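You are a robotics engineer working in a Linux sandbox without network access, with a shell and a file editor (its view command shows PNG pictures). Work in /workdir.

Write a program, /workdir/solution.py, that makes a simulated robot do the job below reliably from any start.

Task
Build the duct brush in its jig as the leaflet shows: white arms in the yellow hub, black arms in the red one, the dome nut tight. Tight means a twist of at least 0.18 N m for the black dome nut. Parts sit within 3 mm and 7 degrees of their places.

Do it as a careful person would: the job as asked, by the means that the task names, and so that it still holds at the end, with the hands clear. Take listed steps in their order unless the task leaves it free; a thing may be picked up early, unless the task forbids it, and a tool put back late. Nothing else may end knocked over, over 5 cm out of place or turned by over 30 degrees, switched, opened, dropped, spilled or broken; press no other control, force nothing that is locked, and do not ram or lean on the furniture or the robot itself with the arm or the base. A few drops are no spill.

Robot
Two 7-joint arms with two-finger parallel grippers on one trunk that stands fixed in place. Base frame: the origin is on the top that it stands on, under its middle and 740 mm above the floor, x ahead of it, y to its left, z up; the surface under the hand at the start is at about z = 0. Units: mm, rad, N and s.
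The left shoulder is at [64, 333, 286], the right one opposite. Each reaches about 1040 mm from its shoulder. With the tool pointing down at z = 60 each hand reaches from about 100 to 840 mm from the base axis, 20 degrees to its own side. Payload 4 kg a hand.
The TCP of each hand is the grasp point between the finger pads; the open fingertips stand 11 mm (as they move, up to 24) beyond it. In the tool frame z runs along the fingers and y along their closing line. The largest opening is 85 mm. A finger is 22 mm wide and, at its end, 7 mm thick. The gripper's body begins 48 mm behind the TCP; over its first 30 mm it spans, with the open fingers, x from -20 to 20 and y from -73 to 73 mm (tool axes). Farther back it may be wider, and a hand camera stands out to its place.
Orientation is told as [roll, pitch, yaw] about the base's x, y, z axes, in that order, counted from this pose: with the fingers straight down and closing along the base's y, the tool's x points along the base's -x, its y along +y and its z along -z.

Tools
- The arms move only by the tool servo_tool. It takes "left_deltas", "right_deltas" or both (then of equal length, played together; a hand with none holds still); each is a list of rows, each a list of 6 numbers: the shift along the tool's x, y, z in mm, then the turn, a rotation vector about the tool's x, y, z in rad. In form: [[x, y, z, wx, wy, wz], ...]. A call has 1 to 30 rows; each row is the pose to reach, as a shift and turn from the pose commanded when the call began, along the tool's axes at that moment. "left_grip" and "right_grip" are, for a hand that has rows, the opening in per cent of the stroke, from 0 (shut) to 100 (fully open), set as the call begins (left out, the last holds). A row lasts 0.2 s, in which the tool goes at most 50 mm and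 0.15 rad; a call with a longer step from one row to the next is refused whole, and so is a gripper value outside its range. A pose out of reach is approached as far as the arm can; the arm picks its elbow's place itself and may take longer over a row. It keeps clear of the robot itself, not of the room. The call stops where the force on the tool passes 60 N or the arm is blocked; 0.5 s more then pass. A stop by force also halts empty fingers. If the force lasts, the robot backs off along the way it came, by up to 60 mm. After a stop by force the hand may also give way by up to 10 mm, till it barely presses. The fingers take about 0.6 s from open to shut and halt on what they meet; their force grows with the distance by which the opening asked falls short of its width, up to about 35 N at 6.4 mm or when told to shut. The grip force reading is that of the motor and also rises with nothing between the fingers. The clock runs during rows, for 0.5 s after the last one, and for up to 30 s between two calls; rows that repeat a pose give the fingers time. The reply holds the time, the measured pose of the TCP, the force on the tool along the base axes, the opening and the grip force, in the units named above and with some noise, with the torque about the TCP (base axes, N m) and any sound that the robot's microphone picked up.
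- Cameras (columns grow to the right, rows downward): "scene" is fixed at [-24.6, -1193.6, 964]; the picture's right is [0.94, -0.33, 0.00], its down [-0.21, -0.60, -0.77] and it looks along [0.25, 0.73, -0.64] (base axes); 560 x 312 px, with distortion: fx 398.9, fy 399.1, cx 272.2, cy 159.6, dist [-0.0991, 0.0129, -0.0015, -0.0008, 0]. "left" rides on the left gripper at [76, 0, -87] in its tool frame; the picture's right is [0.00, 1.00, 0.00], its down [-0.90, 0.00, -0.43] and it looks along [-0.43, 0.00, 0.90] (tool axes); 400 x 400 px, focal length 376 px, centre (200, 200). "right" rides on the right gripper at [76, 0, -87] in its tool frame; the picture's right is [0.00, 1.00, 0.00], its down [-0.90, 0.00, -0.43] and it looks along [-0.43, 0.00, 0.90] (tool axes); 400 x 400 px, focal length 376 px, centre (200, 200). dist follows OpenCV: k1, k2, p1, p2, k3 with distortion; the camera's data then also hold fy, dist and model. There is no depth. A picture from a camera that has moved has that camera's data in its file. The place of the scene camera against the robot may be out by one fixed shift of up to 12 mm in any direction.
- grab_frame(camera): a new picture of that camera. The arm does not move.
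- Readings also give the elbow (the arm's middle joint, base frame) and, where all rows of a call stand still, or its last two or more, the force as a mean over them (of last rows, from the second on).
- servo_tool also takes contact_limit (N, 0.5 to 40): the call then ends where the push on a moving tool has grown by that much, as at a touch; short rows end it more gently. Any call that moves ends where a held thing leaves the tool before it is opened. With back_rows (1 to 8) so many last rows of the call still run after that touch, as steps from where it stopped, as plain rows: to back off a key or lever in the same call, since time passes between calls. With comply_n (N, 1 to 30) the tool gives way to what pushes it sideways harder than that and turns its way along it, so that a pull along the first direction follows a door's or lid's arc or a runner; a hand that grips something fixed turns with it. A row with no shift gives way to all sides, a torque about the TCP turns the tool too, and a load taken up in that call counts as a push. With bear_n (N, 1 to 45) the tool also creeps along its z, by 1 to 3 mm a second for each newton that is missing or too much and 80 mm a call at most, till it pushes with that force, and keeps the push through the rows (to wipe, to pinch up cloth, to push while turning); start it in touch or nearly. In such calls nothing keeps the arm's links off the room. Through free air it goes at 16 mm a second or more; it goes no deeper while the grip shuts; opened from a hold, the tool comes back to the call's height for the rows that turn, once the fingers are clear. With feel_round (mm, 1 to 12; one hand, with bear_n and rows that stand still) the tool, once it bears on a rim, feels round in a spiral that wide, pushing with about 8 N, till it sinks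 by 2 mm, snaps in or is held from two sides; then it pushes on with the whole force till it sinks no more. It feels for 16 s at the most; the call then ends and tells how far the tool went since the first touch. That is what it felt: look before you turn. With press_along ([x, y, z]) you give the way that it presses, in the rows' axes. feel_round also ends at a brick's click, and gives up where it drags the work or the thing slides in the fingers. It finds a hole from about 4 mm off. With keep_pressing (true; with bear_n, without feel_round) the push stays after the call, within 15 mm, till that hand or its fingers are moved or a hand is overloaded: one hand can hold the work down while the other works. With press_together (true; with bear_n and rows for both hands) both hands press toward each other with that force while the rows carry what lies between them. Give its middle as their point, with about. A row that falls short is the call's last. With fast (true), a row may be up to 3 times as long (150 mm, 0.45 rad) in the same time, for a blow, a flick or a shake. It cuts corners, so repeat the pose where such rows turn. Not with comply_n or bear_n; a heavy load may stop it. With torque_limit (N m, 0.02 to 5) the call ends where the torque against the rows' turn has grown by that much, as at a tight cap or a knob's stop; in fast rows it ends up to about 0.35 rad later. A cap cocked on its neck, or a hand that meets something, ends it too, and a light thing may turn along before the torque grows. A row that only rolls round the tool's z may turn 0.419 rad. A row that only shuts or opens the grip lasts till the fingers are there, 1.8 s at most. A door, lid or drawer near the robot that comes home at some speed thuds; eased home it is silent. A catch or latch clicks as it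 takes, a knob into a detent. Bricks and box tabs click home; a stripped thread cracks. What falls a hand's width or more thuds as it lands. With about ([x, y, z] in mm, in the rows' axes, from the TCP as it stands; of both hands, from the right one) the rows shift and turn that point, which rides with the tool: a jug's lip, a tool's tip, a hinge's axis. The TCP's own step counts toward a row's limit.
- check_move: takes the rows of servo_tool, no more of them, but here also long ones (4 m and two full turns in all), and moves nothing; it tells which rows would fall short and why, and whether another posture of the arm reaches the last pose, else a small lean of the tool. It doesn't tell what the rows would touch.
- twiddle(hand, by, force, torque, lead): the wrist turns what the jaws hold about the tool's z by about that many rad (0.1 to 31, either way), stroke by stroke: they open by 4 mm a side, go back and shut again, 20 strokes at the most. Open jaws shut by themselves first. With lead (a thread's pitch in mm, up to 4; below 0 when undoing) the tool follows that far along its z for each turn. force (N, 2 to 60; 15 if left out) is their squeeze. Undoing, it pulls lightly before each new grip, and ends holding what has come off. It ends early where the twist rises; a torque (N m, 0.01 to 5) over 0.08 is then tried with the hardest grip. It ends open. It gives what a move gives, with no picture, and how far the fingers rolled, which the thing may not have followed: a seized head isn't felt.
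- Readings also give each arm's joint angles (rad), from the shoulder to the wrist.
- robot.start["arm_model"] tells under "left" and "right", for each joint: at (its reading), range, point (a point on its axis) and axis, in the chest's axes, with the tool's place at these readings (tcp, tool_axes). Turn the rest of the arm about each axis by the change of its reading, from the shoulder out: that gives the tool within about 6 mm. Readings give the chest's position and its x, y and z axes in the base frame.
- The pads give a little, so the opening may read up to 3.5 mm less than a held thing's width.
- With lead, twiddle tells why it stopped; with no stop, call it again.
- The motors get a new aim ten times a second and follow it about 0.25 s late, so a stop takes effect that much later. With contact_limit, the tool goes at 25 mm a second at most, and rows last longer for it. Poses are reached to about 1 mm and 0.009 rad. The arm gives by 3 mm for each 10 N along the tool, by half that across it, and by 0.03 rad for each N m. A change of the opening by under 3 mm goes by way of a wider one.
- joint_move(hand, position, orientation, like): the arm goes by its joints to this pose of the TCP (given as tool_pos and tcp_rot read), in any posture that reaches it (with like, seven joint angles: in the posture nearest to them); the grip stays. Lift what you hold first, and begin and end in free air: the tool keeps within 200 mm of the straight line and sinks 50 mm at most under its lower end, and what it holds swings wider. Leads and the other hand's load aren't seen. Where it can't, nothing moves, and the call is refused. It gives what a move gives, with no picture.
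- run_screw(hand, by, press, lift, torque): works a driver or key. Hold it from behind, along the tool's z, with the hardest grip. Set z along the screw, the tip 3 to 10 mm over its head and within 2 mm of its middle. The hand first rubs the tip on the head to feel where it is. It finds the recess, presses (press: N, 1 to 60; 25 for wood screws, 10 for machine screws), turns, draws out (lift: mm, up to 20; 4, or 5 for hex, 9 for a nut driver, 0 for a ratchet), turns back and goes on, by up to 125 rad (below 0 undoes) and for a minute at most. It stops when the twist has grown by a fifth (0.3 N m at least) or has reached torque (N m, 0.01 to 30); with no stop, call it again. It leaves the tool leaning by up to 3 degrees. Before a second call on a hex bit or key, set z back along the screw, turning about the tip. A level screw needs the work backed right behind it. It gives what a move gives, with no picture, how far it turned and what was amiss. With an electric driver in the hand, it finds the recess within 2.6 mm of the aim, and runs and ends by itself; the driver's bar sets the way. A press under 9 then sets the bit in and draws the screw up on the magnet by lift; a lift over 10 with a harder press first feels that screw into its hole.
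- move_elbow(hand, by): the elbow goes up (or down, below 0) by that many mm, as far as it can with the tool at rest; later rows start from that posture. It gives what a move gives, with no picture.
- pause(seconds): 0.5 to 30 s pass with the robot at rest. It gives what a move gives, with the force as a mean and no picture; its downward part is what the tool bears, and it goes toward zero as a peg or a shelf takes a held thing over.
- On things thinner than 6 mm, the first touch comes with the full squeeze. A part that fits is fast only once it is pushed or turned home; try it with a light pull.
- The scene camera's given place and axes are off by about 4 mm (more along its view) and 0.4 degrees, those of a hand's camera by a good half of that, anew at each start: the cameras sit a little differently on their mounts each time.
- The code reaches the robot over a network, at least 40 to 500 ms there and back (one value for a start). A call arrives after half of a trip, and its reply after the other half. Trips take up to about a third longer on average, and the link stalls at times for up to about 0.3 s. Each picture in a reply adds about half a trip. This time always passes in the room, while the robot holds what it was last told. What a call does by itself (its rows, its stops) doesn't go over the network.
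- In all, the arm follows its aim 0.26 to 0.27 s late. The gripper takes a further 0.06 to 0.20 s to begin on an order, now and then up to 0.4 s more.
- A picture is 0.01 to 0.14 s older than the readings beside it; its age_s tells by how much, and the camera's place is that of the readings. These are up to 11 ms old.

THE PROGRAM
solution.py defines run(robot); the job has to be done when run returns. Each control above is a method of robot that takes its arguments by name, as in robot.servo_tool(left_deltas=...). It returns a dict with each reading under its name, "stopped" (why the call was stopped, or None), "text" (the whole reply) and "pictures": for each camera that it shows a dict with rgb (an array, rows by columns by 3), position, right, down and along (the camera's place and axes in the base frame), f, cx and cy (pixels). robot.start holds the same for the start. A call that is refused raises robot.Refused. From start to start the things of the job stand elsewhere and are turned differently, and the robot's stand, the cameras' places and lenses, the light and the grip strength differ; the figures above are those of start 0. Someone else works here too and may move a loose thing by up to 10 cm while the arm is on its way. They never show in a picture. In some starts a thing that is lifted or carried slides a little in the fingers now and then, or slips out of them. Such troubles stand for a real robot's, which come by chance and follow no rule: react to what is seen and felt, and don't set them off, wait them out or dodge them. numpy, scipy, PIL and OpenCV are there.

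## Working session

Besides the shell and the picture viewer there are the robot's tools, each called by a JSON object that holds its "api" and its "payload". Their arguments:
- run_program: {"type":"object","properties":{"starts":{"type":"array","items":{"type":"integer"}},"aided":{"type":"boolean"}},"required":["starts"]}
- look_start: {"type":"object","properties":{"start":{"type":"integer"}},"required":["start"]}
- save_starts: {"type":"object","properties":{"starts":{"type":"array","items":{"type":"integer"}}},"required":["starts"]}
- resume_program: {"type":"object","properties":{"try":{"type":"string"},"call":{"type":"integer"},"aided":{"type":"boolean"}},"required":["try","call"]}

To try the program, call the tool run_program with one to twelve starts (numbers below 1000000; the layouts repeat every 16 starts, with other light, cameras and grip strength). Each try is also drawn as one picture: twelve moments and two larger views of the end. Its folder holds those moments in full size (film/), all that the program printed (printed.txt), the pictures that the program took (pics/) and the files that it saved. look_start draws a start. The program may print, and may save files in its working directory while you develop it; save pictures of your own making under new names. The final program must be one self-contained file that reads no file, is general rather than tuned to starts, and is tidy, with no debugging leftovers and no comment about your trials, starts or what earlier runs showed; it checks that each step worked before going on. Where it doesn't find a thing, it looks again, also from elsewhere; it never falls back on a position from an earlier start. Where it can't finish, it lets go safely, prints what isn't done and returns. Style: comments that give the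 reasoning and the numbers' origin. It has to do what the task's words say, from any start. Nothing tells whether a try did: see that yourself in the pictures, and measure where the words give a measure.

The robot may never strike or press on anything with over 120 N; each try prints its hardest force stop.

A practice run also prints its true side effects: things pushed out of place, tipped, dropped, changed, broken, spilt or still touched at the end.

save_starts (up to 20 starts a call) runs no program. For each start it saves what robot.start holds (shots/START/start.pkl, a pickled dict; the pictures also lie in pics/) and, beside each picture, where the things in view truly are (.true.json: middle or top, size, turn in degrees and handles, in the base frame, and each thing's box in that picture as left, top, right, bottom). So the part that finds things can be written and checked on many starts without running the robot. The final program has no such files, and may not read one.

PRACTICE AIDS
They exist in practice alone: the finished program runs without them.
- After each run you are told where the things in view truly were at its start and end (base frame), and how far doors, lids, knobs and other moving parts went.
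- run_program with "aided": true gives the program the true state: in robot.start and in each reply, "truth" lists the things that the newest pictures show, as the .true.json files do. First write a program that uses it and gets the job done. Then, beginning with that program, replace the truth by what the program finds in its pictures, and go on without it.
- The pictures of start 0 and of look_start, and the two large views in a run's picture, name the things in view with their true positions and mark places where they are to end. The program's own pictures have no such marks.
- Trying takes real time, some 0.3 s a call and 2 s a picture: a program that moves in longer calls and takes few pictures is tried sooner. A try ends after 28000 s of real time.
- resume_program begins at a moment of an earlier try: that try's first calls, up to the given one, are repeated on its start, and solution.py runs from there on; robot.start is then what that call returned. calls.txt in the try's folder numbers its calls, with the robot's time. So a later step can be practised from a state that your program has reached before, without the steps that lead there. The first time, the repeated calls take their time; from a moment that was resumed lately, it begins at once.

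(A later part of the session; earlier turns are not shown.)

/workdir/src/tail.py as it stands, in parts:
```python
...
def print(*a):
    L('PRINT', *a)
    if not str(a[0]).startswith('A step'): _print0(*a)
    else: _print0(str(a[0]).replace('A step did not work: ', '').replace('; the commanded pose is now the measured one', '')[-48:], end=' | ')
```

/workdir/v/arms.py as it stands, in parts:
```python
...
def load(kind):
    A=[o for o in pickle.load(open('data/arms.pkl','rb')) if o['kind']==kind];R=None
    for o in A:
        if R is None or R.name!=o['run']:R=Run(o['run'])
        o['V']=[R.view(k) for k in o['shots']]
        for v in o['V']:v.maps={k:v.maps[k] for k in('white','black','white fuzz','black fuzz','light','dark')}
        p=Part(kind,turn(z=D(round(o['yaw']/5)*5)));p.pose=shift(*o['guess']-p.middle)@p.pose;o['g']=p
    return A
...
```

```bash
cd /workdir && for r in 023_start54 023_start47; do echo == $r; grep -E "ASTRAY|TROUBLE|UNBUILD|FORCED|SET ASIDE|HAND OVER" runs/$r/log.txt | cut -c1-260 | tail -42; done
```

```text
== 023_start54
[461 990] TROUBLE the red hub is not where it was locate<rescue<add
[556 1224]   ASTRAY red 5 views [328. -80.  23.] red [329.6 -80.1  26.2] yaw 34.6 lean 0.5 sup 0.24 | NEAR [330.0, -79.0, 14.0] yaw 179.0 tilt 180
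[556 1224] TROUBLE the red hub is not where it was locate<fetch<add
[654 1460]   ASTRAY red 5 views [328. -80.  23.] red [329.7 -80.3  26. ] yaw -29.6 lean 0.4 sup 0.24 | NEAR [330.0, -79.0, 14.0] yaw 179.0 tilt 180
[654 1460] TROUBLE the red hub is not where it was locate<fetch<add
[754 1708]   ASTRAY red 5 views [330. -82.  23.] red [329.6 -80.   26.3] yaw -26.0 lean 0.2 sup 0.23 | NEAR [330.0, -79.0, 14.0] yaw 179.0 tilt 180
[754 1708] TROUBLE the red hub is not where it was locate<fetch<add
[854 1958]   ASTRAY red 5 views [328. -82.  23.] red [329.5 -80.1  25.9] yaw -89.2 lean 0.1 sup 0.24 | NEAR [330.0, -79.0, 14.0] yaw 179.0 tilt 180
[854 1958] TROUBLE the red hub is not where it was locate<fetch<add
[901 2071]   ASTRAY red 6 views [280.2  32.8  61.1] red [329.5 -77.7  26.1] yaw 111.6 lean 0.3 sup 0.26 | NEAR [330.0, -79.0, 14.0] yaw 179.0 tilt 180
[923 2147]   ASTRAY red 7 views [329.5 -77.7  26.1] red [329.3 -77.7  26.2] yaw -77.8 lean 0.3 sup 0.25 | NEAR [330.0, -79.0, 14.0] yaw 179.0 tilt 180
[937 2192]   ASTRAY red 5 views [230.   0.  14.] red [329.5 -77.6  26.3] yaw 21.2 lean 0.4 sup 0.25 | NEAR [330.0, -79.0, 14.0] yaw 179.0 tilt 180
[955 2256]   ASTRAY red 6 views [329.5 -77.6  26.3] red [329.4 -77.7  26.1] yaw 162.0 lean 0.4 sup 0.25 | NEAR [330.0, -79.0, 14.0] yaw 179.0 tilt 180
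[975 2336]   ASTRAY red 6 views [470.   0.  14.] red [329.7 -78.1  26.4] yaw -51.6 lean 0.7 sup 0.24 | NEAR [330.0, -79.0, 14.0] yaw 179.0 tilt 180
[990 2393]   ASTRAY red 5 views [329.7 -78.1  26.4] red [329.6 -80.1  26. ] yaw 37.8 lean 0.2 sup 0.25 | NEAR [330.0, -79.0, 14.0] yaw 179.0 tilt 180
[1005 2449]   ASTRAY red 5 views [230. 280.  14.] None
[1024 2502]   ASTRAY red 7 views [470. 280.  14.] None
[1033 2521] TROUBLE the left hand was stopped: the arm fell short drive<hunt<survey
[1080 2611]   ASTRAY red 6 views [280.   32.3  61.1] red [329.6 -77.8  26.2] yaw -2.7 lean 0.2 sup 0.25 | NEAR [330.0, -79.0, 14.0] yaw 179.0 tilt 180
[1102 2686]   ASTRAY red 7 views [329.6 -77.8  26.2] red [329.4 -77.7  26.4] yaw -152.6 lean 0.3 sup 0.25 | NEAR [330.0, -79.0, 14.0] yaw 179.0 tilt 180
[1116 2732]   ASTRAY red 5 views [230.   0.  14.] red [329.5 -77.7  26.2] yaw -107.4 lean 0.5 sup 0.25 | NEAR [330.0, -79.0, 14.0] yaw 179.0 tilt 180
[1138 2801]   ASTRAY red 7 views [329.5 -77.7  26.2] red [329.4 -77.7  26.3] yaw 38.7 lean 0.4 sup 0.25 | NEAR [330.0, -79.0, 14.0] yaw 179.0 tilt 180
[1155 2874]   ASTRAY red 6 views [470.   0.  14.] red [329.6 -78.   26.4] yaw -109.3 lean 0.6 sup 0.24 | NEAR [330.0, -79.0, 14.0] yaw 179.0 tilt 180
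[1170 2923]   ASTRAY red 5 views [329.6 -78.   26.4] red [329.5 -80.1  26. ] yaw 156.3 lean 0.2 sup 0.25 | NEAR [330.0, -79.0, 14.0] yaw 179.0 tilt 180
[1194 2986]   ASTRAY red 6 views [230. 280.  14.] None
[1211 3035]   ASTRAY red 6 views [470. 280.  14.] None
[1230 3077]   ASTRAY red 5 views [ 230. -280.   14.] None
[1245 3115]   ASTRAY red 7 views [ 470. -280.   14.] red [329.3 -77.4  25.8] yaw -28.2 lean 1.1 sup 0.27 | NEAR [330.0, -79.0, 14.0] yaw 179.0 tilt 180
[1265 3166]   ASTRAY red 7 views [329.3 -77.4  25.8] red [329.4 -77.7  26.2] yaw -34.8 lean 0.4 sup 0.25 | NEAR [330.0, -79.0, 14.0] yaw 179.0 tilt 180
[1276 3215]   ASTRAY red 3 views [230. 560.  14.] None
[1285 3238]   ASTRAY red 3 views [470. 560.  14.] None
[1302 3269]   ASTRAY red 6 views [280.   32.3  61.1] red [329.9 -80.4  26.2] yaw 120.9 lean 0.6 sup 0.23 | NEAR [330.0, -79.0, 14.0] yaw 179.0 tilt 180
[1319 3330]   ASTRAY red 5 views [329.9 -80.4  26.2] red [329.5 -80.   26.2] yaw 34.6 lean 0.2 sup 0.24 | NEAR [330.0, -79.0, 14.0] yaw 179.0 tilt 180
[1376 3481]   ASTRAY red 5 views [329.5 -80.   26.2] red [329.4 -80.1  26. ] yaw -25.4 lean 0.2 sup 0.24 | NEAR [330.0, -79.0, 14.0] yaw 179.0 tilt 180
[1376 3481] TROUBLE the red hub is not where it was locate<rescue<add
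[1423 3591]   ASTRAY red 6 views [280.1  32.8  61.1] red [329.4 -77.8  26.2] yaw -67.8 lean 0.2 sup 0.25 | NEAR [330.0, -79.0, 14.0] yaw 179.0 tilt 180
[1441 3654]   ASTRAY red 6 views [329.4 -77.8  26.2] red [329.4 -77.7  26.2] yaw 147.6 lean 0.4 sup 0.25 | NEAR [330.0, -79.0, 14.0] yaw 179.0 tilt 180
[1460 3713]   ASTRAY red 6 views [230.   0.  14.] red [329.4 -77.7  26.2] yaw 20.5 lean 0.6 sup 0.25 | NEAR [330.0, -79.0, 14.0] yaw 179.0 tilt 180
[1476 3760]   ASTRAY red 6 views [329.4 -77.7  26.2] red [329.5 -77.8  26.1] yaw -21.2 lean 0.2 sup 0.25 | NEAR [330.0, -79.0, 14.0] yaw 179.0 tilt 180
[1500 3853]   ASTRAY red 7 views [470.   0.  14.] red [329.7 -77.8  26.5] yaw -120.4 lean 0.7 sup 0.24 | NEAR [330.0, -79.0, 14.0] yaw 179.0 tilt 180
[1515 3907]   ASTRAY red 5 views [329.7 -77.8  26.5] red [329.7 -80.1  26. ] yaw -22.9 lean 0.1 sup 0.24 | NEAR [330.0, -79.0, 14.0] yaw 179.0 tilt 180
[1530 3960]   ASTRAY red 5 views [230. 280.  14.] None
== 023_start47
[425 1058] TROUBLE the red hub has slipped out of the fingers still_held<add<build
[453 1132]   ASTRAY red 7 views [ 343.6 -131.7   14. ] red [ 276.7 -196.9   13.6] yaw 21.7 lean 0.5 sup 0.93 | NEAR [276.0, -198.0, 14.0] yaw -98.0 tilt 0
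[453 1132] SET ASIDE red [ 276.7 -196.9   13.6] yaw 21.7 lean 0.5 sup 0.00
[538 1378] FORCED DROP black 11 [ 343.4 -142.6  189. ] [ 13.4 -79.9]
[538 1378] TROUBLE the black arm has slipped out of the fingers still_held<add<build
[560 1431]   ASTRAY black 5 views [ 382.7 -142.8   14.8] None
[560 1431] TROUBLE the black arm is not where it was locate<rescue<add
[592 1508] SET ASIDE black [ 449.  -243.3   15.2] yaw 37.8 lean 89.5 sup 0.00
[592 1508] TROUBLE no hand can get at the black arm set_aside<fetch<add
[605 1555] SET ASIDE black [ 432.7 -382.7   23.5] yaw -89.8 lean 0.0 sup 0.00
[620 1592] UNBUILD black [320.4 -81.   93.8] yaw 146.4 lean 0.0 sup 0.00
[620 1592] SET ASIDE black [320.4 -81.   93.8] yaw 146.4 lean 0.0 sup 0.00
[635 1638] UNBUILD red [ 382.9 -122.5   89. ] yaw -63.6 lean 0.0 sup 0.00
[635 1638] SET ASIDE red [ 382.9 -122.5   89. ] yaw -63.6 lean 0.0 sup 0.00
[649 1682] UNBUILD white [ 416.3 -189.7   65.8] yaw -63.6 lean 0.0 sup 0.00
[649 1682] SET ASIDE white [ 416.3 -189.7   65.8] yaw -63.6 lean 0.0 sup 0.00
[664 1733] SET ASIDE black [ 447.9 -245.    15.8] yaw 38.0 lean 90.6 sup 0.00
[669 1749] HAND OVER
[818 2134] SET ASIDE black [ 269.4 -390.5   23.1] yaw 45.7 lean 0.0 sup 0.00
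[873 2292] FORCED DROP black 13 [ 343.1 -142.   189. ] [ 40.  -81.7]
[873 2292] TROUBLE the black arm has slipped out of the fingers still_held<add<build
[895 2345]   ASTRAY black 5 views [ 381.5 -142.2   14.8] black [ 342.5 -232.6   17.7] yaw -144.2 lean 29.8 sup 0.55 | NEAR [342.0, -234.0, 15.0] yaw -148.0 tilt 0
[895 2345] SET ASIDE black [ 342.5 -232.6   17.7] yaw -144.2 lean 29.8 sup 0.00
[903 2376] TROUBLE the fingers shut to 0 mm on the black arm close_on<reach_for<pick
[936 2487] HAND OVER
[992 2628] SET ASIDE black [ 150.5 -519.1   14.9] yaw -163.5 lean 0.0 sup 0.00
[1044 2763] FORCED DROP disc 16 [ 355.5 -156.5  180.9] [  21.8 -134.1]
[1044 2763] TROUBLE the cover disc has slipped out of the fingers still_held<add<build
[1064 2824]   ASTRAY disc 6 views [ 355.1 -156.9    8.5] disc [ 388.8 -297.2    8.9] yaw 35.7 lean 179.1 sup 0.43
[1083 2872]   ASTRAY disc 7 views [ 388.8 -297.2    8.9] disc [ 389.1 -295.1   21.7] yaw 179.8 lean 2.1 sup 0.36
[1083 2872] TROUBLE no hand can get at the cover disc rescue<add<build
[1143 3059]   ASTRAY disc 7 views [ 388.8 -297.2    8.9] disc [ 389.  -295.2   21.8] yaw -90.2 lean 1.8 sup 0.36
[1143 3059] TROUBLE the cover disc is not where it was locate<rescue<add
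[1230 3301]   ASTRAY disc 7 views [ 392.  -296.     8.5] disc [ 389.1 -295.1   21.7] yaw -44.9 lean 1.9 sup 0.36
[1230 3301] TROUBLE the cover disc is not where it was locate<fetch<add
[1319 3546]   ASTRAY disc 7 views [ 392.  -296.     8.5] disc [ 389.2 -295.2   21.8] yaw 179.8 lean 2.0 sup 0.35
[1319 3546] TROUBLE the cover disc is not where it was locate<fetch<add
[1408 3795]   ASTRAY disc 7 views [ 392.  -296.     8.5] disc [ 389.1 -295.2   21.7] yaw 45.5 lean 1.9 sup 0.37
[1408 3795] TROUBLE the cover disc is not where it was locate<fetch<add
[1454 3907]   ASTRAY disc 7 views [ 383.6 -120.2   83.5] disc [ 389.7 -296.2   21.6] yaw 179.3 lean 0.5 sup 0.37
[1473 3956]   ASTRAY disc 7 views [ 389.7 -296.2   21.6] disc [ 389.1 -295.1   21.6] yaw -90.1 lean 1.6 sup 0.36
[1480 3976] TROUBLE the right hand was stopped: the arm fell short drive<hunt<survey
```

View /workdir/runs/023_start54/film.png

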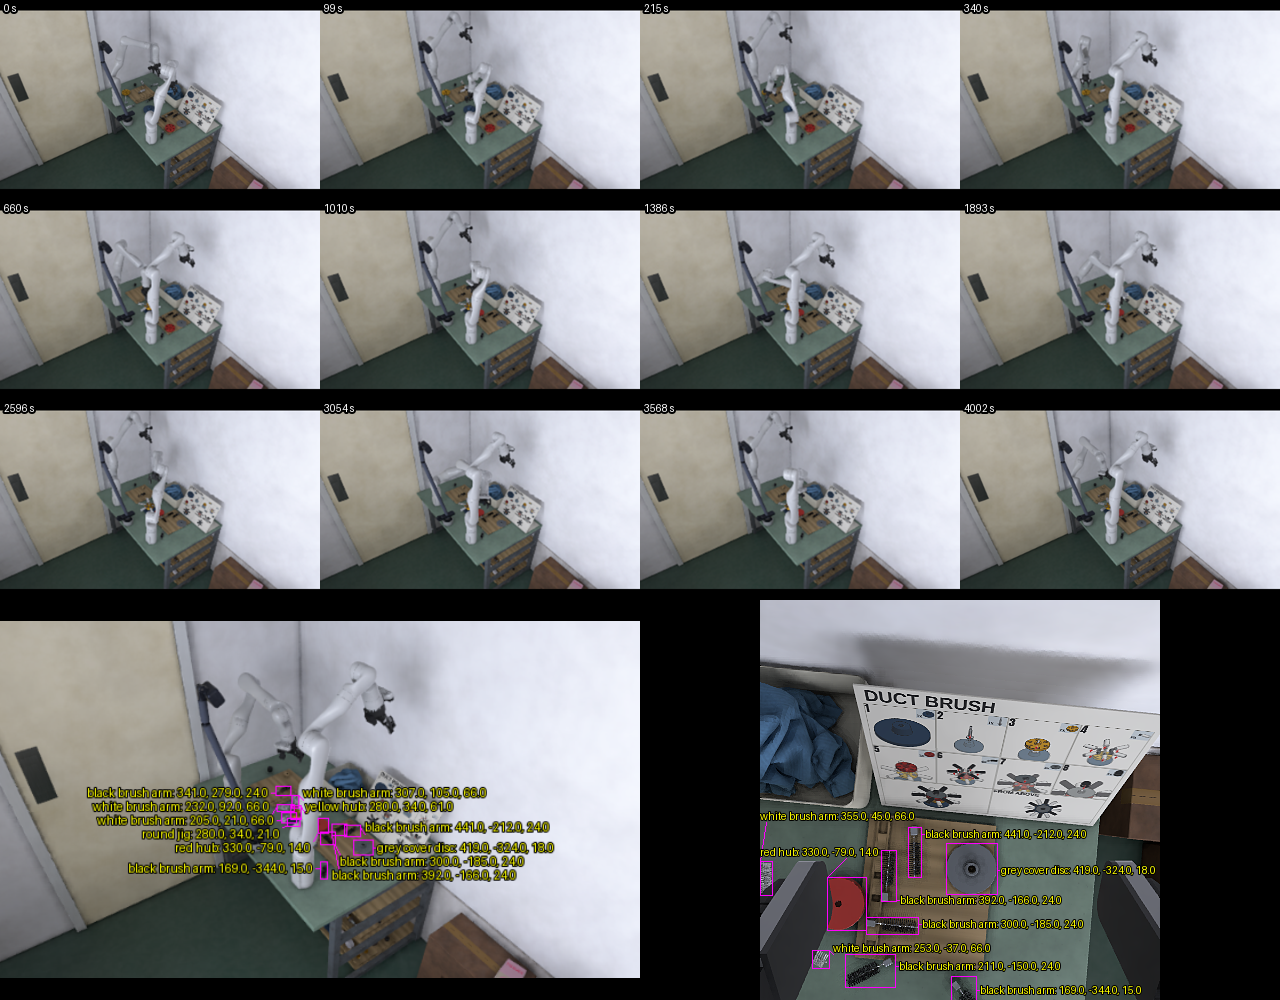

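```bash
cd /workdir && for r in 023_start45 023_start52; do echo == $r; grep -E "ASTRAY|TROUBLE|UNBUILD|FORCED|SET ASIDE|HAND OVER" runs/$r/log.txt | cut -c1-200 | sed 's/ sup 0.00//' | tail -72; done
```

```text
== 023_start45
[172 355] FORCED DROP white 3 [ 357.9 -139.   187.9] [-68.1  50.8]
[172 355] TROUBLE the white arm has slipped out of the fingers still_held<add<build
[206 442]   ASTRAY white 7 views [ 397.4 -139.7   14.8] white [253.9  22.6  26.3] yaw -10.3 lean 109.6 sup 0.63 | NEAR [258.0, 21.0, 26.0] yaw 94.0 tilt 13
[228 486]   ASTRAY white 7 views [253.9  22.6  26.3] white [256.4  20.8  25.7] yaw 92.7 lean 19.0 sup 0.87 | NEAR [258.0, 21.0, 26.0] yaw 94.0 tilt 13
[228 486] SET ASIDE white [256.4  20.8  25.7] yaw 92.7 lean 19.0
[330 691] SET ASIDE white [492.8 164.4  23.8] yaw -67.3 lean 0.0
[352 747] TROUBLE the right hand was stopped: stopped in row 24 (right hand): the held thing left the tool; the commanded pose is now the measured one drive<travel<line_up
[376 816] HAND OVER
[387 843] TROUBLE the fingers shut to 0 mm on the white arm close_on<hand_over<take
[416 924]   ASTRAY white 5 views [339.9  79.1  61.1] white [324.4  85.4  54.2] yaw 78.6 lean 90.8 sup 0.76 | NEAR [325.0, 85.0, 57.0] yaw 48.0 tilt 90
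[416 924] TROUBLE the white arm does not lie free fetch<add<build
[445 992]   ASTRAY white 7 views [324.4  85.4  54.2] white [325.5  84.6  53.6] yaw 124.5 lean 90.3 sup 0.76 | NEAR [325.0, 85.0, 57.0] yaw 48.0 tilt 90
[445 992] SET ASIDE white [325.5  84.6  53.6] yaw 124.5 lean 90.3
[626 1426] SET ASIDE black [ 298.8 -383.6   24.4] yaw -90.1 lean 0.0
[650 1481] FORCED DROP black 12 [ 276.9 -142.1  190.2] [  58.2 -102.5]
[650 1481] TROUBLE the black arm has slipped out of the fingers still_held<add<build
[670 1528]   ASTRAY black 5 views [ 316.6 -141.2   14.8] None
[670 1528] TROUBLE the black arm is not where it was locate<rescue<add
[717 1642] HAND OVER
[726 1664] TROUBLE the fingers shut to 0 mm on the black arm close_on<hand_over<take
[743 1720] HAND OVER
[800 1834] SET ASIDE black [ 474.8 -373.6   23.4] yaw 116.1 lean 0.0
[822 1886] TROUBLE the right hand was stopped: stopped in row 10 (right hand): the held thing left the tool; the commanded pose is now the measured one drive<travel<line_up
[863 1991] SET ASIDE black [ 191.5 -497.1   14.4] yaw -106.2 lean 0.0
[888 2048] FORCED DROP black 15 [286.2 -99.9 189.5] [  44.1 -101.1]
[888 2048] TROUBLE the black arm has slipped out of the fingers still_held<add<build
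[906 2088]   ASTRAY black 5 views [ 326.3 -100.5   14.8] None
[906 2088] TROUBLE the black arm is not where it was locate<rescue<add
[949 2192] HAND OVER
[1021 2357] SET ASIDE nut [103.1  43.4  15.9] yaw -0.0 lean 0.0
[1050 2413] FORCED DROP nut 17 [ 283.2 -163.8  176.7] [-47.5 140.7]
[1050 2413] TROUBLE the dome nut has slipped out of the fingers still_held<add<build
[1072 2449]   ASTRAY nut 5 views [ 284.1 -165.7   16. ] nut [227.5 -78.8  15.3] yaw 13.3 lean 102.2 sup 0.94
[1072 2449] UNBUILD disc [ 321.3 -129.9  111.6] yaw 43.9 lean 0.0
[1072 2449] SET ASIDE disc [ 321.3 -129.9  111.6] yaw 43.9 lean 0.0
[1089 2490] UNBUILD black [269.  -76.7  93.9] yaw 133.9 lean 0.0
[1089 2490] SET ASIDE black [269.  -76.7  93.9] yaw 133.9 lean 0.0
[1107 2524] UNBUILD black [ 248.2 -148.7   93.9] yaw -166.1 lean 0.0
[1107 2524] SET ASIDE black [ 248.2 -148.7   93.9] yaw -166.1 lean 0.0
[1124 2556] UNBUILD black [341.8 -58.7  93.9] yaw 73.9 lean 0.0
[1124 2556] SET ASIDE black [341.8 -58.7  93.9] yaw 73.9 lean 0.0
[1142 2590] UNBUILD black [ 300.2 -202.8   93.9] yaw -106.1 lean 0.0
[1142 2590] SET ASIDE black [ 300.2 -202.8   93.9] yaw -106.1 lean 0.0
[1162 2630] UNBUILD black [ 393.8 -112.7   93.9] yaw 13.9 lean 0.0
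[1162 2630] SET ASIDE black [ 393.8 -112.7   93.9] yaw 13.9 lean 0.0
[1179 2666] UNBUILD black [ 373.  -184.8   93.9] yaw -46.1 lean 0.0
[1179 2666] SET ASIDE black [ 373.  -184.8   93.9] yaw -46.1 lean 0.0
[1200 2715] UNBUILD red [ 321.  -130.7   89.1] yaw 43.9 lean 0.0
[1200 2715] SET ASIDE red [ 321.  -130.7   89.1] yaw 43.9 lean 0.0
[1216 2748] UNBUILD white [ 249.  -109.5   65.9] yaw 163.6 lean 0.0
[1216 2748] SET ASIDE white [ 249.  -109.5   65.9] yaw 163.6 lean 0.0
[1236 2790] SET ASIDE nut [225.8 -77.6  15.2] yaw 14.3 lean 102.4
[1243 2803] HAND OVER
[1247 2821] TROUBLE the left hand was stopped: stopped in row 10 (left hand): the arm was blocked (upper arm on something outside); the commanded pose is now the measured one drive<travel<hand_over
[1358 3096] TROUBLE the left hand was stopped: stopped in row 10 (left hand): the held thing left the tool; the commanded pose is now the measured one drive<travel<line_up
[1376 3141] SET ASIDE red [592.8 210.   20.3] yaw 11.6 lean 7.8
[1469 3331] TROUBLE the fingers met something 10 mm short of the black arm close_on<reach_for<pick
[1479 3359] TROUBLE the fingers met something 10 mm short of the black arm close_on<reach_for<pick
[1490 3390] TROUBLE the fingers met something 9 mm short of the black arm close_on<reach_for<pick
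[1504 3434]   ASTRAY black 4 views [640.9  80.2  14.7] black [516.  237.1  12.7] yaw -76.4 lean 97.7 sup 0.71 | NEAR [522.0, 211.0, 16.0] yaw 109.0 tilt 90
[1504 3434] TROUBLE the black arm does not lie free fetch<add<build
[1518 3485]   ASTRAY black 5 views [516.  237.1  12.7] black [523.  210.   16.6] yaw 108.8 lean 91.7 sup 0.94 | NEAR [522.0, 211.0, 16.0] yaw 109.0 tilt 90
[1530 3517] SET ASIDE black [637.4 164.4  14.3] yaw -116.4 lean 0.0
[1550 3566]   ASTRAY black 5 views [523.  210.   16.6] black [522.9 210.3  15.5] yaw 108.9 lean 92.6 sup 0.97 | NEAR [522.0, 211.0, 16.0] yaw 109.0 tilt 90
[1554 3579] SET ASIDE black [500.  317.9  14.8] yaw 29.5 lean 0.0
[1576 3638]   ASTRAY black 5 views [522.9 210.3  15.5] black [523.1 210.2  15.2] yaw 109.3 lean 96.1 sup 0.95 | NEAR [522.0, 211.0, 16.0] yaw 109.0 tilt 90
[1580 3652] SET ASIDE black [500.7 319.6  14.9] yaw 29.9 lean 0.0
[1601 3710]   ASTRAY black 5 views [523.1 210.2  15.2] black [522.6 210.   15.2] yaw 108.6 lean 84.7 sup 0.92 | NEAR [522.0, 211.0, 16.0] yaw 109.0 tilt 90
[1611 3738] SET ASIDE black [640.8  79.6  14.9] yaw -92.0 lean 0.0
[1633 3802]   ASTRAY black 5 views [522.6 210.   15.2] black [522.8 210.   15.9] yaw 108.9 lean 88.8 sup 0.94 | NEAR [522.0, 211.0, 16.0] yaw 109.0 tilt 90
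[1633 3802] SET ASIDE black [522.8 210.   15.9] yaw 108.9 lean 88.8
[1675 3899] HAND OVER
== 023_start52
[229 530] TROUBLE the right hand was stopped: stopped in row 21 (right hand): the held thing left the tool; the commanded pose is now the measured one drive<travel<line_up
[256 586] HAND OVER
[336 760] SET ASIDE black [ 333.5 -287.    14.9] yaw 14.7 lean 0.0
[358 808] HAND OVER
[361 818] TROUBLE the right hand was stopped: stopped in row 1 (left hand): the held thing left the tool; the commanded pose is now the measured one drive<travel<hand_over
[377 872] UNBUILD white [ 442.6 -139.2   65.8] yaw 31.5 lean 0.0
[377 872] SET ASIDE white [ 442.6 -139.2   65.8] yaw 31.5 lean 0.0
[393 926] UNBUILD white [ 376.7 -103.4   65.8] yaw 91.5 lean 0.0
[393 926] SET ASIDE white [ 376.7 -103.4   65.8] yaw 91.5 lean 0.0
[407 961] SET ASIDE white [ 446.7 -109.8   15.4] yaw 111.6 lean 90.3
[412 981] HAND OVER
[498 1187] SET ASIDE black [ 344.2 -383.6   23.9] yaw -89.9 lean 0.0
[513 1216] SET ASIDE black [ 300.3 -383.7   23.5] yaw -89.6 lean 0.0
[521 1232] TROUBLE the right hand was stopped: stopped in row 8 (right hand): the held thing left the tool; the commanded pose is now the measured one drive<travel<put_down
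[551 1302] SET ASIDE black [ 299.2 -379.7   37.1] yaw -90.4 lean 154.5
[559 1324] HAND OVER
[640 1531] FORCED DROP red 9 [ 339.1 -179.1  192.3] [ -3.4 -35.2]
[640 1531] TROUBLE the red hub has slipped out of the fingers still_held<add<build
[713 1700]   ASTRAY red 5 views [ 339.9 -179.2   14. ] red [ 294.  -266.    49.3] yaw 4.6 lean 60.0 sup 0.87 | NEAR [294.0, -265.0, 49.0] yaw 5.0 tilt 60
[713 1700] SET ASIDE red [ 294.  -266.    49.3] yaw 4.6 lean 60.0
[802 1909] FORCED DROP black 11 [ 333.5 -178.6  189.1] [  54.3 -100.6]
[802 1909] TROUBLE the black arm has slipped out of the fingers still_held<add<build
[824 1958]   ASTRAY black 5 views [ 372.4 -179.2   14.8] None
[824 1958] TROUBLE the black arm is not where it was locate<rescue<add
[857 2027] SET ASIDE black [ 357.2 -273.3   15.6] yaw 133.6 lean 91.7
[857 2027] TROUBLE no hand can get at the black arm set_aside<fetch<add
[865 2052] UNBUILD black [ 413.5 -114.6   93.8] yaw 61.8 lean 0.0
[865 2052] SET ASIDE black [ 413.5 -114.6   93.8] yaw 61.8 lean 0.0
[880 2088] UNBUILD red [ 378.1 -180.7   89. ] yaw -88.2 lean 0.0
[880 2088] SET ASIDE red [ 378.1 -180.7   89. ] yaw -88.2 lean 0.0
[893 2123] UNBUILD white [ 380.6 -255.7   65.8] yaw -88.0 lean 0.0
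[893 2123] SET ASIDE white [ 380.6 -255.7   65.8] yaw -88.0 lean 0.0
[905 2157] SET ASIDE black [ 357.  -273.5   15.5] yaw 133.7 lean 90.9
[910 2170] HAND OVER
[1035 2473] HAND OVER
[1152 2753] FORCED DROP black 15 [ 355.2 -140.6  188.3] [  10.2 -104.1]
[1152 2753] TROUBLE the black arm has slipped out of the fingers still_held<add<build
[1177 2817]   ASTRAY black 7 views [ 394.4 -140.9   14.8] None
[1177 2817] TROUBLE the black arm is not where it was locate<rescue<add
[1215 2895] HAND OVER
[1229 2940] TROUBLE the right hand was stopped: the arm fell short drive<park<hand_over
[1262 3024] FORCED DROP disc 16 [ 332.5 -181.9  181.1] [ 23.1 -80.6]
[1262 3024] TROUBLE the cover disc has slipped out of the fingers still_held<add<build
[1284 3073]   ASTRAY disc 5 views [ 332.8 -182.7    8.5] disc [ 422.1 -287.7   16.1] yaw 2.6 lean 8.6 sup 0.96
[1284 3073] UNBUILD black [ 416.9 -245.    93.8] yaw -58.7 lean 0.0
[1284 3073] SET ASIDE black [ 416.9 -245.    93.8] yaw -58.7 lean 0.0
[1299 3114] UNBUILD black [ 341.9 -246.7   93.8] yaw -118.7 lean 0.0
[1299 3114] SET ASIDE black [ 341.9 -246.7   93.8] yaw -118.7 lean 0.0
[1316 3156] SET ASIDE black [ 461.3 -417.8   23.9] yaw -89.5 lean 0.0
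[1334 3193] SET ASIDE black [ 460.7 -420.9   24. ] yaw -89.7 lean 0.0
[1352 3231] SET ASIDE black [ 459.9 -420.7   24.1] yaw -89.5 lean 0.0
[1370 3268] SET ASIDE black [ 460.3 -419.8   23.6] yaw -89.8 lean 0.0
[1388 3305] SET ASIDE black [ 460.6 -420.7   24.2] yaw -88.9 lean 0.0
[1406 3341] SET ASIDE black [ 461.2 -419.9   24. ] yaw -89.3 lean 0.0
[1424 3378] SET ASIDE black [ 461.  -419.7   23.9] yaw -89.2 lean 0.0
[1442 3416] SET ASIDE black [ 460.6 -420.7   24.3] yaw -89.6 lean 0.0
[1460 3452] SET ASIDE black [ 460.  -419.3   24. ] yaw -89.5 lean 0.0
[1478 3489] SET ASIDE black [ 460.5 -420.3   24.1] yaw -89.0 lean 0.0
[1496 3526] SET ASIDE black [ 460.9 -419.9   24.2] yaw -89.6 lean 0.0
[1514 3564] SET ASIDE black [ 460.1 -419.5   23.8] yaw -89.8 lean 0.0
[1532 3601] SET ASIDE black [ 460.7 -419.8   24. ] yaw -89.3 lean 0.0
[1550 3638] SET ASIDE black [ 460.4 -420.8   24.6] yaw -90.0 lean 0.0
[1568 3674] SET ASIDE black [ 460.7 -419.9   23.6] yaw -89.6 lean 0.0
[1577 3693] TROUBLE no hand can get at the cover disc rescue<add<build
[1592 3732] SET ASIDE black [ 460.8 -420.3   24. ] yaw -89.3 lean 0.0
[1610 3769] SET ASIDE black [ 460.4 -421.1   23.8] yaw -89.4 lean 0.0
[1628 3807] SET ASIDE black [ 460.7 -419.9   23.7] yaw -89.6 lean 0.0
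[1646 3845] SET ASIDE black [ 460.6 -420.6   23.8] yaw -89.8 lean 0.0
[1664 3883] SET ASIDE black [ 460.5 -420.1   23.9] yaw -89.4 lean 0.0
[1682 3920] SET ASIDE black [ 461.  -420.6   23.8] yaw -88.9 lean 0.0
[1700 3958] SET ASIDE black [ 460.5 -420.3   23.9] yaw -89.8 lean 0.0
[1718 3995] SET ASIDE black [ 460.2 -420.5   24.2] yaw -89.8 lean 0.0
```

```bash
cd /workdir && cat lg.sh; W=210 ./lg.sh 023_start45 1236 1252; echo ...;  W=210 ./lg.sh 023_start45 376 389; echo ...; W=210 ./lg.sh 023_start45 717 728
```

```text
#!/bin/sh
# lg.sh run from to : compact log
awk -v a=${2:-0} -v b=${3:-99999} '{n=substr($1,2)+0} n>=a && n<=b' runs/$1/log.txt | grep -v -E 'servo.*(travel<|look<|park<|calibrate<|overlook<)|  shot ' | sed -E 's/STOP stopped in row ([0-9]+) \([a-z]+ hand\): the force on the tool changed.*(asked|halted)[^<]* ([a-z_]+<)/TOUCH \3/; s/J3 [-0-9.]+ el [-0-9]+//; s/<(add|build|prepare|fetch|take)//g; s/ +/ /g' | cut -c1-${W:-210}
[1236 2790] measure nut [225.8 -77.6 15.2] yaw 14.3 lean 102.4 sup 0.94 moved [-1. 1.3 0.5] 
[1236 2790] SET ASIDE nut [225.8 -77.6 15.2] yaw 14.3 lean 102.4 sup 0.00
[1238 2797] servo r 25 [231.2 -75.8 76.4] F [-0.3 0.2 -0.9] w 49.2 {'right_grip': 58.1} drive<reach_for<pick
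[1239 2797] fit reach_for<pick nut [225.8 -77.7 15.3] yaw 14.4 lean 102.4 sup 0.82 moved [ 0. -0.1 0. ] 
[1239 2797] close_on right nut cost 1.0 slack 0.30 tilt 12
[1240 2800] servo r 9 [224.1 -78.3 31.9] F [-0.2 -1. 0. ] w 49.2 {'contact_limit': 5} close_on<reach_for<pick
[1241 2801] servo r 1 [223.2 -78. 33.1] F [ 1.2 -0.3 -0.5] w 49.2 {'contact_limit': 5} close_on<reach_for<pick
[1242 2802] servo r 1 [223.2 -78.1 33.1] F [-0.1 0.3 -1.3] w 31.5 {'right_grip': 0.0} grip<close_on<reach_for
[1243 2803] servo r 4 [223.8 -78. 58.3] F [-0.2 0. -0.9] w 31.5 pick<set_aside
[1243 2803] HAND OVER
[1247 2821] TROUBLE the left hand was stopped: stopped in row 10 (left hand): the arm was blocked (upper arm on something outside); the commanded pose is now the measured one drive<travel<hand_over
[1247 2821] PRINT A step did not work: the left hand was stopped: stopped in row 10 (left hand): the arm was blocked (upper arm on something outside); the commanded pose is now the measured one.
[1249 2840] joint l 0 [332.7 68.7 310.7] F [1.1 0.4 0.6] w 49.0 swing<drive<park
...
[376 816] servo r 4 [365.1 -22.1 62.2] F [ 0.5 -0.1 -1.1] w 24.5 pick
[376 816] HAND OVER
[381 833] fit check_offer<hand_over white [375.6 13.9 158.5] yaw -17.9 lean 51.2 sup 0.32 moved [ 2.1 -1.5 1.3] | TRUE yaw -50.0 tilt 52 d [-5.4 -8.1 11.5]
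[381 833] fit check_offer<hand_over white [375.9 9.9 162.1] yaw -6.2 lean 51.2 sup 0.13 moved [ 3.4 -2.2 0.6] | TRUE yaw -50.0 tilt 52 d [ -5.1 -12.1 15.1]
[381 833] fit check_offer<hand_over white [374.3 17.8 154.1] yaw -28.1 lean 51.5 sup 0.51 moved [-1.5 -0.4 1.1] | TRUE yaw -50.0 tilt 52 d [-6.7 -4.2 7.1]
[381 833] fit check_offer<hand_over white [368.7 8.6 166.9] yaw 3.4 lean 52.3 sup 0.28 moved [-4.2 0.2 1.2] | TRUE yaw 114.0 tilt 0 d [ 78.7 69.6 100.9]
[381 833] fit check_offer<hand_over white [382.6 19.4 150. ] yaw -37.0 lean 51.2 sup 0.53 moved [ 3.4 -1. 0.7] | TRUE yaw -50.0 tilt 52 d [ 1.6 -2.6 3. ]
[382 836] servo l 8 [372.4 92.9 180.2] F [ 0.6 -0.2 0.1] w 30.1 {'contact_limit': 5} hand_over
[382 836] close_on left white cost 0.0 slack 0.81 tilt 51
[383 838] servo l 10 [360.4 61.6 153.5] F [0.3 3.1 3.4] w 30.1 {'contact_limit': 5} close_on<hand_over
[384 839] servo l 1 [360.4 59.4 150.6] F [1.4 5.5 3.6] w 31.0 {'contact_limit': 5} close_on<hand_over
[385 840] servo l 1 [359.8 60. 150.7] F [1.5 5.2 3.4] w 0.0 {'left_grip': 0.0} grip<close_on<hand_over
[386 842] servo l 1 [359.2 58.9 150.3] F [1.3 4.3 3.5] w 32.7 {'left_grip': 36.5} grip<close_on<hand_over
[387 843] servo l 4 [372. 90.8 180. ] F [-0.2 -0.2 0. ] w 31.2 close_on<hand_over
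[387 843] TROUBLE the fingers shut to 0 mm on the white arm close_on<hand_over
[387 843] PRINT A step did not work: the fingers shut to 0 mm on the white arm.
...
[717 1642] servo r 4 [ 375. -356.5 73.3] F [ 0.6 0.4 -0.1] w 23.1 pick
[717 1642] HAND OVER
[721 1654] fit check_offer<hand_over black [415.7 -88.9 151.1] yaw -156.1 lean 56.8 sup 0.41 moved [-3.3 -5.4 4.8] | TRUE yaw -149.0 tilt 56 d [-5.3 0.1 -0.9]
[721 1654] fit check_offer<hand_over black [417.4 -89.2 152.2] yaw -170.0 lean 58.4 sup 0.19 moved [-4.1 -2.1 2.4] | TRUE yaw -149.0 tilt 56 d [-3.6 -0.2 0.2]
[721 1654] fit check_offer<hand_over black [416.5 -80.2 142.9] yaw -145.4 lean 56.2 sup 0.35 moved [ 1.1 0.3 -0.6] | TRUE yaw -149.0 tilt 56 d [-4.5 8.8 -9.1]
[721 1654] fit check_offer<hand_over black [421.7 -91. 152.9] yaw 179.7 lean 60.1 sup 0.27 moved [-1. 0. -0.7] | TRUE yaw -149.0 tilt 56 d [ 0.7 -2. 0.9]
[721 1654] fit check_offer<hand_over black [411.4 -79.7 142.6] yaw -126.5 lean 52.6 sup 0.51 moved [ 0.7 -1.5 1.3] | TRUE yaw -149.0 tilt 56 d [-9.6 9.3 -9.4]
[722 1657] servo l 7 [415.3 -3.8 162.7] F [ 0.1 0. -0.2] w 30.1 {'contact_limit': 5} hand_over
[722 1657] close_on left black cost 0.0 slack 0.52 tilt 53
[723 1660] servo l 10 [425.2 -36.4 133.5] F [0. 0.2 0.8] w 30.1 {'contact_limit': 5} close_on<hand_over
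[724 1661] servo l 1 [425.2 -36.3 133.4] F [-0.2 -0.4 -0.6] w 0.0 {'left_grip': 0.0} grip<close_on<hand_over
[725 1662] servo l 1 [425.1 -36.4 134.4] F [-0.2 -0.2 0.3] w 29.9 {'left_grip': 35.4} grip<close_on<hand_over
[726 1664] servo l 3 [415.7 -2.7 163.4] F [-1.2 -0.5 0.5] w 29.9 close_on<hand_over
[726 1664] TROUBLE the fingers shut to 0 mm on the black arm close_on<hand_over
[726 1664] PRINT A step did not work: the fingers shut to 0 mm on the black arm.
```

```bash
cd /workdir && for x in "023_start52 1222 1231" "023_start47 1474 1481" "023_start54 1026 1034"; do W=230 ./lg.sh $x; echo; done; grep -n "fell short" runs/023_start46/log.txt | head -3; cat v/shots.py v/hunt_show.py rp.py
```

```text
[1222 2914] fit check_offer<hand_over black [299. 118.1 105.4] yaw -21.0 lean 51.5 sup 0.54 moved [-0.9 -0.5 2.7] | TRUE yaw -23.0 tilt 38 d [-2. 1.1 1.4]
[1222 2914] fit check_offer<hand_over black [299.2 117.4 105.9] yaw -21.9 lean 51.8 sup 0.54 moved [-1.8 -4.4 7.1] | TRUE yaw -23.0 tilt 38 d [-1.8 0.4 1.9]
[1222 2914] fit check_offer<hand_over black [299.6 113.7 108.2] yaw -11.3 lean 50.6 sup 0.35 moved [-0.5 -1. 1.8] | TRUE yaw -23.0 tilt 38 d [-1.4 -3.3 4.2]
[1222 2914] fit check_offer<hand_over black [303. 123.2 98.1] yaw -39.6 lean 51.8 sup 0.28 moved [ 0. -1.1 3.5] | TRUE yaw -23.0 tilt 38 d [ 2. 6.2 -5.9]
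[1222 2914] fit check_offer<hand_over black [301.5 111.9 108.5] yaw 3.8 lean 50.8 sup 0.12 moved [ 0.1 1.3 -0.9] | TRUE yaw -23.0 tilt 38 d [ 0.5 -5.1 4.5]
[1223 2916] servo l 5 [300.8 172.3 163. ] F [0.4 0. 0.3] w 30.0 {'contact_limit': 5} hand_over
[1223 2916] close_on left black cost 0.0 slack 0.88 tilt 52
[1224 2919] servo l 10 [277.7 145.3 136. ] F [ 0.5 -0.1 -0.6] w 30.0 {'contact_limit': 5} close_on<hand_over
[1225 2920] servo l 1 [277.6 145.6 135.6] F [-1.8 2.6 0.1] w 13.6 {'left_grip': 0.0} grip<close_on<hand_over
[1226 2922] servo r 1 [319.3 102. 109.4] F [-0.1 0.3 -0.2] w 39.9 {'right_grip': 47.1} grip<let_go<hand_over
[1227 2924] servo r 8 [319.2 49.8 158. ] F [0.3 0.4 0.9] w 39.9 let_go<hand_over
[1229 2940] TROUBLE the right hand was stopped: the arm fell short drive<park<hand_over
[1231 2952] joint r 0 [ 488.7 -295.2 640.3] F [-1.1 0.6 -0.7] w 39.9 swing<park<hand_over

[1475 3969] servo r 15 [ 229.5 -123.3 255.3] F [-0.6 -0.1 -0.5] w 85.1 drive<hunt<survey
[1478 3973] servo r 14 [337.6 -62.6 253.6] F [-0.4 -0.7 -0.2] w 85.1 drive<hunt<survey
[1480 3976] servo r 17 [345.1 -19.2 257.7] F [0.4 0. 0.9] w 85.1 drive<hunt<survey
[1480 3976] TROUBLE the right hand was stopped: the arm fell short drive<hunt<survey
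[1480 3976] PRINT A step did not work: the right hand was stopped: the arm fell short.

[1026 2509] servo l 21 [ 229.1 -157.8 253.8] F [ 0. -0.4 0.2] w 85.0 drive<hunt<survey
[1029 2513] servo l 16 [ 337.8 -217.3 255.7] F [0.3 1.3 0. ] w 85.0 drive<hunt<survey
[1032 2519] servo l 22 [ 219.6 -268.1 273.3] F [-0.2 0.2 0.2] w 85.0 drive<hunt<survey
[1033 2521] servo l 11 [ 183.1 -277.1 280.5] F [ 0.2 -0.3 -0.1] w 85.0 drive<hunt<survey
[1033 2521] TROUBLE the left hand was stopped: the arm fell short drive<hunt<survey
[1033 2521] PRINT A step did not work: the left hand was stopped: the arm fell short.

822:[624 1383] TROUBLE the right hand was stopped: the arm fell short drive<travel<hand_over
823:[624 1383] PRINT A step did not work: the right hand was stopped: the arm fell short.
import sys;sys.path.insert(0,'/workdir')
from rp import *
# shots.py RUN:call,call ...  : the shots at these call numbers (nearest at or before)
ims=[]
for a in sys.argv[1:]:
    name,cs=a.split(':');R=Run(name)
    for c in cs.split(','):
        k=max(i for i,s in enumerate(R.shots) if s[0]<=int(c))
        im=cv2.imread(R.files[k]);cv2.putText(im,f'{name[4:]} {R.shots[k][0]} #{k+1}',(3,14),0,0.45,(0,255,255),1);ims.append(im)
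while len(ims)%4: ims.append(ims[0]*0)
cv2.imwrite('v/o.png',np.vstack([np.hstack(ims[j:j+4]) for j in range(0,len(ims),4)]))
import sys;sys.path.insert(0,'/workdir')
from rp import *
rows=[]
for a in sys.argv[1:]:
    name,i=a.split(':');i=int(i)
    R=Run(name);H=pickle.load(open(f'runs/{name}/hunts.pkl','rb'))
    n,kind,shots,around,known,pose,truth=H[i]
    b=Bench([np.array([64,333,286.]),np.array([64,-333,286.])]);b.__dict__.update(R.st['bench'])
    views=[R.view(k) for k in shots]
    r=spot_astray(kind,views,around,[Part(*k) for k in known],b)
    ims=[]
    for v in views:
        im=np.uint8(np.clip(v.rgb[...,::-1]*130,0,255)).copy()
        im[~b.open_in(v)]//=2
        for k,p in known:
            for piece in Part(k,p).solids():
                cv2.polylines(im,[cv2.convexHull(np.int32(v.project(piece)))],True,(255,255,0),1)
        if r:
            for piece in r.solids():
                cv2.polylines(im,[cv2.convexHull(np.int32(v.project(piece)))],True,(255,0,255),1)
        ims.append(im)
    while len(ims)%4: ims.append(ims[0]*0)
    rows+=[np.hstack(ims[j:j+4]) for j in range(0,len(ims),4)]
    print(n,kind,around,r and desc(r))
cv2.imwrite('v/o.png',np.vstack(rows))
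"""replay helpers"""
from dv import *
from PIL import Image
import glob,os
class Run:
    def __init__(s,name):
        s.name=name;s.st=pickle.load(open(f'/workdir/runs/{name}/state.pkl','rb'));s.shots=s.st['shots']
        s.files=sorted([f for f in glob.glob(f'/workdir/runs/{name}/pics/*.png') if not os.path.basename(f).startswith('000_')],key=lambda f:int(os.path.basename(f).split('_')[0]))[-len(s.shots):]
        S=s.st['states'];hs=S[max(S)][0] if S else None
        if hs:s.cast={'left':hs[0]['cast'],'right':hs[1]['cast']};s.mount={'left':hs[0]['mount'],'right':hs[1]['mount']}
    def view(s,k,mount='own'):
        n,h,meta,pose,w,who=s.shots[k-1]
        p=dict(meta,rgb=np.array(Image.open(s.files[k-1]).convert('RGB')))
        return View(p,pose,w,s.cast[h],s.mount[h] if isinstance(mount,str) else mount)
    def which(s,who,hand=None):return [k+1 for k,x in enumerate(s.shots) if who in x[5] and hand in(None,x[1])]
```

```bash
cd /workdir && awk '{n=substr($1,2)+0} n>=1243 && n<=1251' runs/023_start45/log.txt | cut -c1-260; grep -nE "^(1244|1245|1246|1247|1248|1249)\b" runs/023_start45/calls.txt | cut -c1-300; python - <<'E'
import pickle
st=pickle.load(open('runs/023_start45/state.pkl','rb'));print(st['bench']['walls'])
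E
awk '{n=substr($1,2)+0} n>=1227 && n<=1231' runs/023_start52/log.txt | cut -c1-200;  awk '{n=substr($1,2)+0} n>=620 && n<=626' runs/023_start46/log.txt | cut -c1-200; grep -c "blocked" runs/02*/log.txt | grep -v ":0"; grep -c "fell short" runs/02*/log.txt | grep -v ":0"
```

```text
[1243 2803]    servo r 4 [223.8 -78.   58.3] F [-0.2  0.  -0.9] w 31.5 J3 -0.43 el -213    pick<take<set_aside
[1243 2803] HAND OVER
[1245 2810]    servo r 28 [320.2   0.3 111.9] F [ 0.2 -0.9 -0.4] w 31.5 J3 -1.13 el -468    drive<travel<hand_over
[1246 2816]    servo l 25 [340.   81.8 528.5] F [0.4 0.5 1.2] w 49.0 J3 0.15 el 330 {'left_grip': 58.1}   drive<travel<hand_over
[1247 2821]    servo l 12 [332.4  68.2 310.5] F [-0.9  0.3 -0.3] w 49.0 J3 -0.98 el 433 {'left_grip': 58.1} STOP stopped in row 10 (left hand): the arm was blocked (upper arm on something outside); the commanded pose is now the measured one  drive<travel<hand_
[1247 2821] TROUBLE the left hand was stopped: stopped in row 10 (left hand): the arm was blocked (upper arm on something outside); the commanded pose is now the measured one drive<travel<hand_over
[1247 2821] PRINT A step did not work: the left hand was stopped: stopped in row 10 (left hand): the arm was blocked (upper arm on something outside); the commanded pose is now the measured one.
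[1248 2822]    servo l 1 [332.3  68.4 310.6] F [ 0.3  0.3 -0.2] w 49.0 J3 -0.98 el 436    drive<park<travel
[1249 2840]    joint l 0 [332.7  68.7 310.7] F [1.1 0.4 0.6] w 49.0 J3 -0.03 el 328    swing<drive<park
[1250 2847]    servo l 30 [445.7 179.5 462.1] F [ 0.  -0.7  0. ] w 49.0 J3 -0.14 el 335    drive<park<travel
[1251 2851]    servo l 19 [466.2 293.6 640.8] F [0.7 0.1 0.4] w 49.0 J3 -0.17 el 334    drive<park<travel
1244:1244 2803.5 s check_move
1245:1245 2809.8 s servo_tool
1246:1246 2816.0 s servo_tool
1247:1247 2820.8 s servo_tool
1248:1248 2822.0 s servo_tool
1249:1249 2840.1 s joint_move
[np.float64(744.0), -2000.0, np.float64(454.0)]
[1227 2924]    servo r 8 [319.2  49.8 158. ] F [0.3 0.4 0.9] w 39.9 J3 -1.11 el -400    let_go<hand_over<take
[1228 2935]    servo r 28 [444.4  -7.4 436.4] F [-0.1  0.9  0.3] w 39.9 J3 -0.88 el -380    drive<park<hand_over
[1229 2940]    servo r 21 [ 467.  -268.3  621.1] F [ 0.5  0.2 -0.2] w 39.9 J3 0.09 el -328    drive<park<hand_over
[1229 2940] TROUBLE the right hand was stopped: the arm fell short drive<park<hand_over
[1230 2941]    servo r 1 [ 467.1 -268.2  621. ] F [ 0.   0.4 -0.1] w 39.9 J3 0.09 el -328 {'contact_limit': 10}   park<hand_over<take
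[1231 2952]    joint r 0 [ 488.7 -295.2  640.3] F [-1.1  0.6 -0.7] w 39.9 J3 0.01 el -333    swing<park<hand_over
[620 1367]    servo r 1 [200.7 176.   36.9] F [0.2 0.9 1.3] w 24.7 J3 0.03 el -47 {'right_grip': 0.0}   grip<close_on<reach_for
[621 1368]    servo r 4 [200.5 176.3  61.5] F [-0.4 -0.2 -0.2] w 24.7 J3 0.05 el -59    pick<take<fetch
[621 1368] HAND OVER
[623 1375]    servo r 30 [ 295.8 -107.3  386. ] F [ 0.4 -0.4  0. ] w 24.7 J3 -0.05 el -328    drive<travel<hand_over
[624 1383]    servo r 27 [ 320.3 -202.1  386.9] F [-0.1 -0.1  0.1] w 24.7 J3 -1.51 el -649    drive<travel<hand_over
[624 1383] TROUBLE the right hand was stopped: the arm fell short drive<travel<hand_over
[624 1383] PRINT A step did not work: the right hand was stopped: the arm fell short.
[626 1390]    servo r 30 [ 377.1 -155.6   68. ] F [ 0.1 -0.6 -0.6] w 23.9 J3 -0.27 el -276    drive<travel<put_down
runs/023_start45/log.txt:3
runs/020_start12/log.txt:1
runs/020_start18/log.txt:12
runs/023_start46/log.txt:2
runs/023_start47/log.txt:2
runs/023_start52/log.txt:1
runs/023_start54/log.txt:2
```

```bash
cd /workdir && grep -n "ASTRAY" runs/023_start47/log.txt | cut -c1-100 | head -3; python v/hunt_show.py 023_start47:1 023_start45:4
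```

```text
326:[262 659]   ASTRAY white 5 views [ 381.8 -111.8   14.8] white [359.8 -40.2  45.3] yaw -173.4 lea
599:[453 1132]   ASTRAY red 7 views [ 343.6 -131.7   14. ] red [ 276.7 -196.9   13.6] yaw 21.7 lean 
747:[560 1431]   ASTRAY black 5 views [ 382.7 -142.8   14.8] None
453 red [ 343.6 -131.7   14. ] red [ 276.67 -196.9    13.55] yaw 21.7 lean 0.5 sup 0.93
670 black [ 316.6  -141.2    14.75] None
```

```bash
cd /workdir && python v/hunt_show.py 023_start47:2 023_start45:4
```

```text
560 black [ 382.7  -142.8    14.75] None
670 black [ 316.6  -141.2    14.75] None
```

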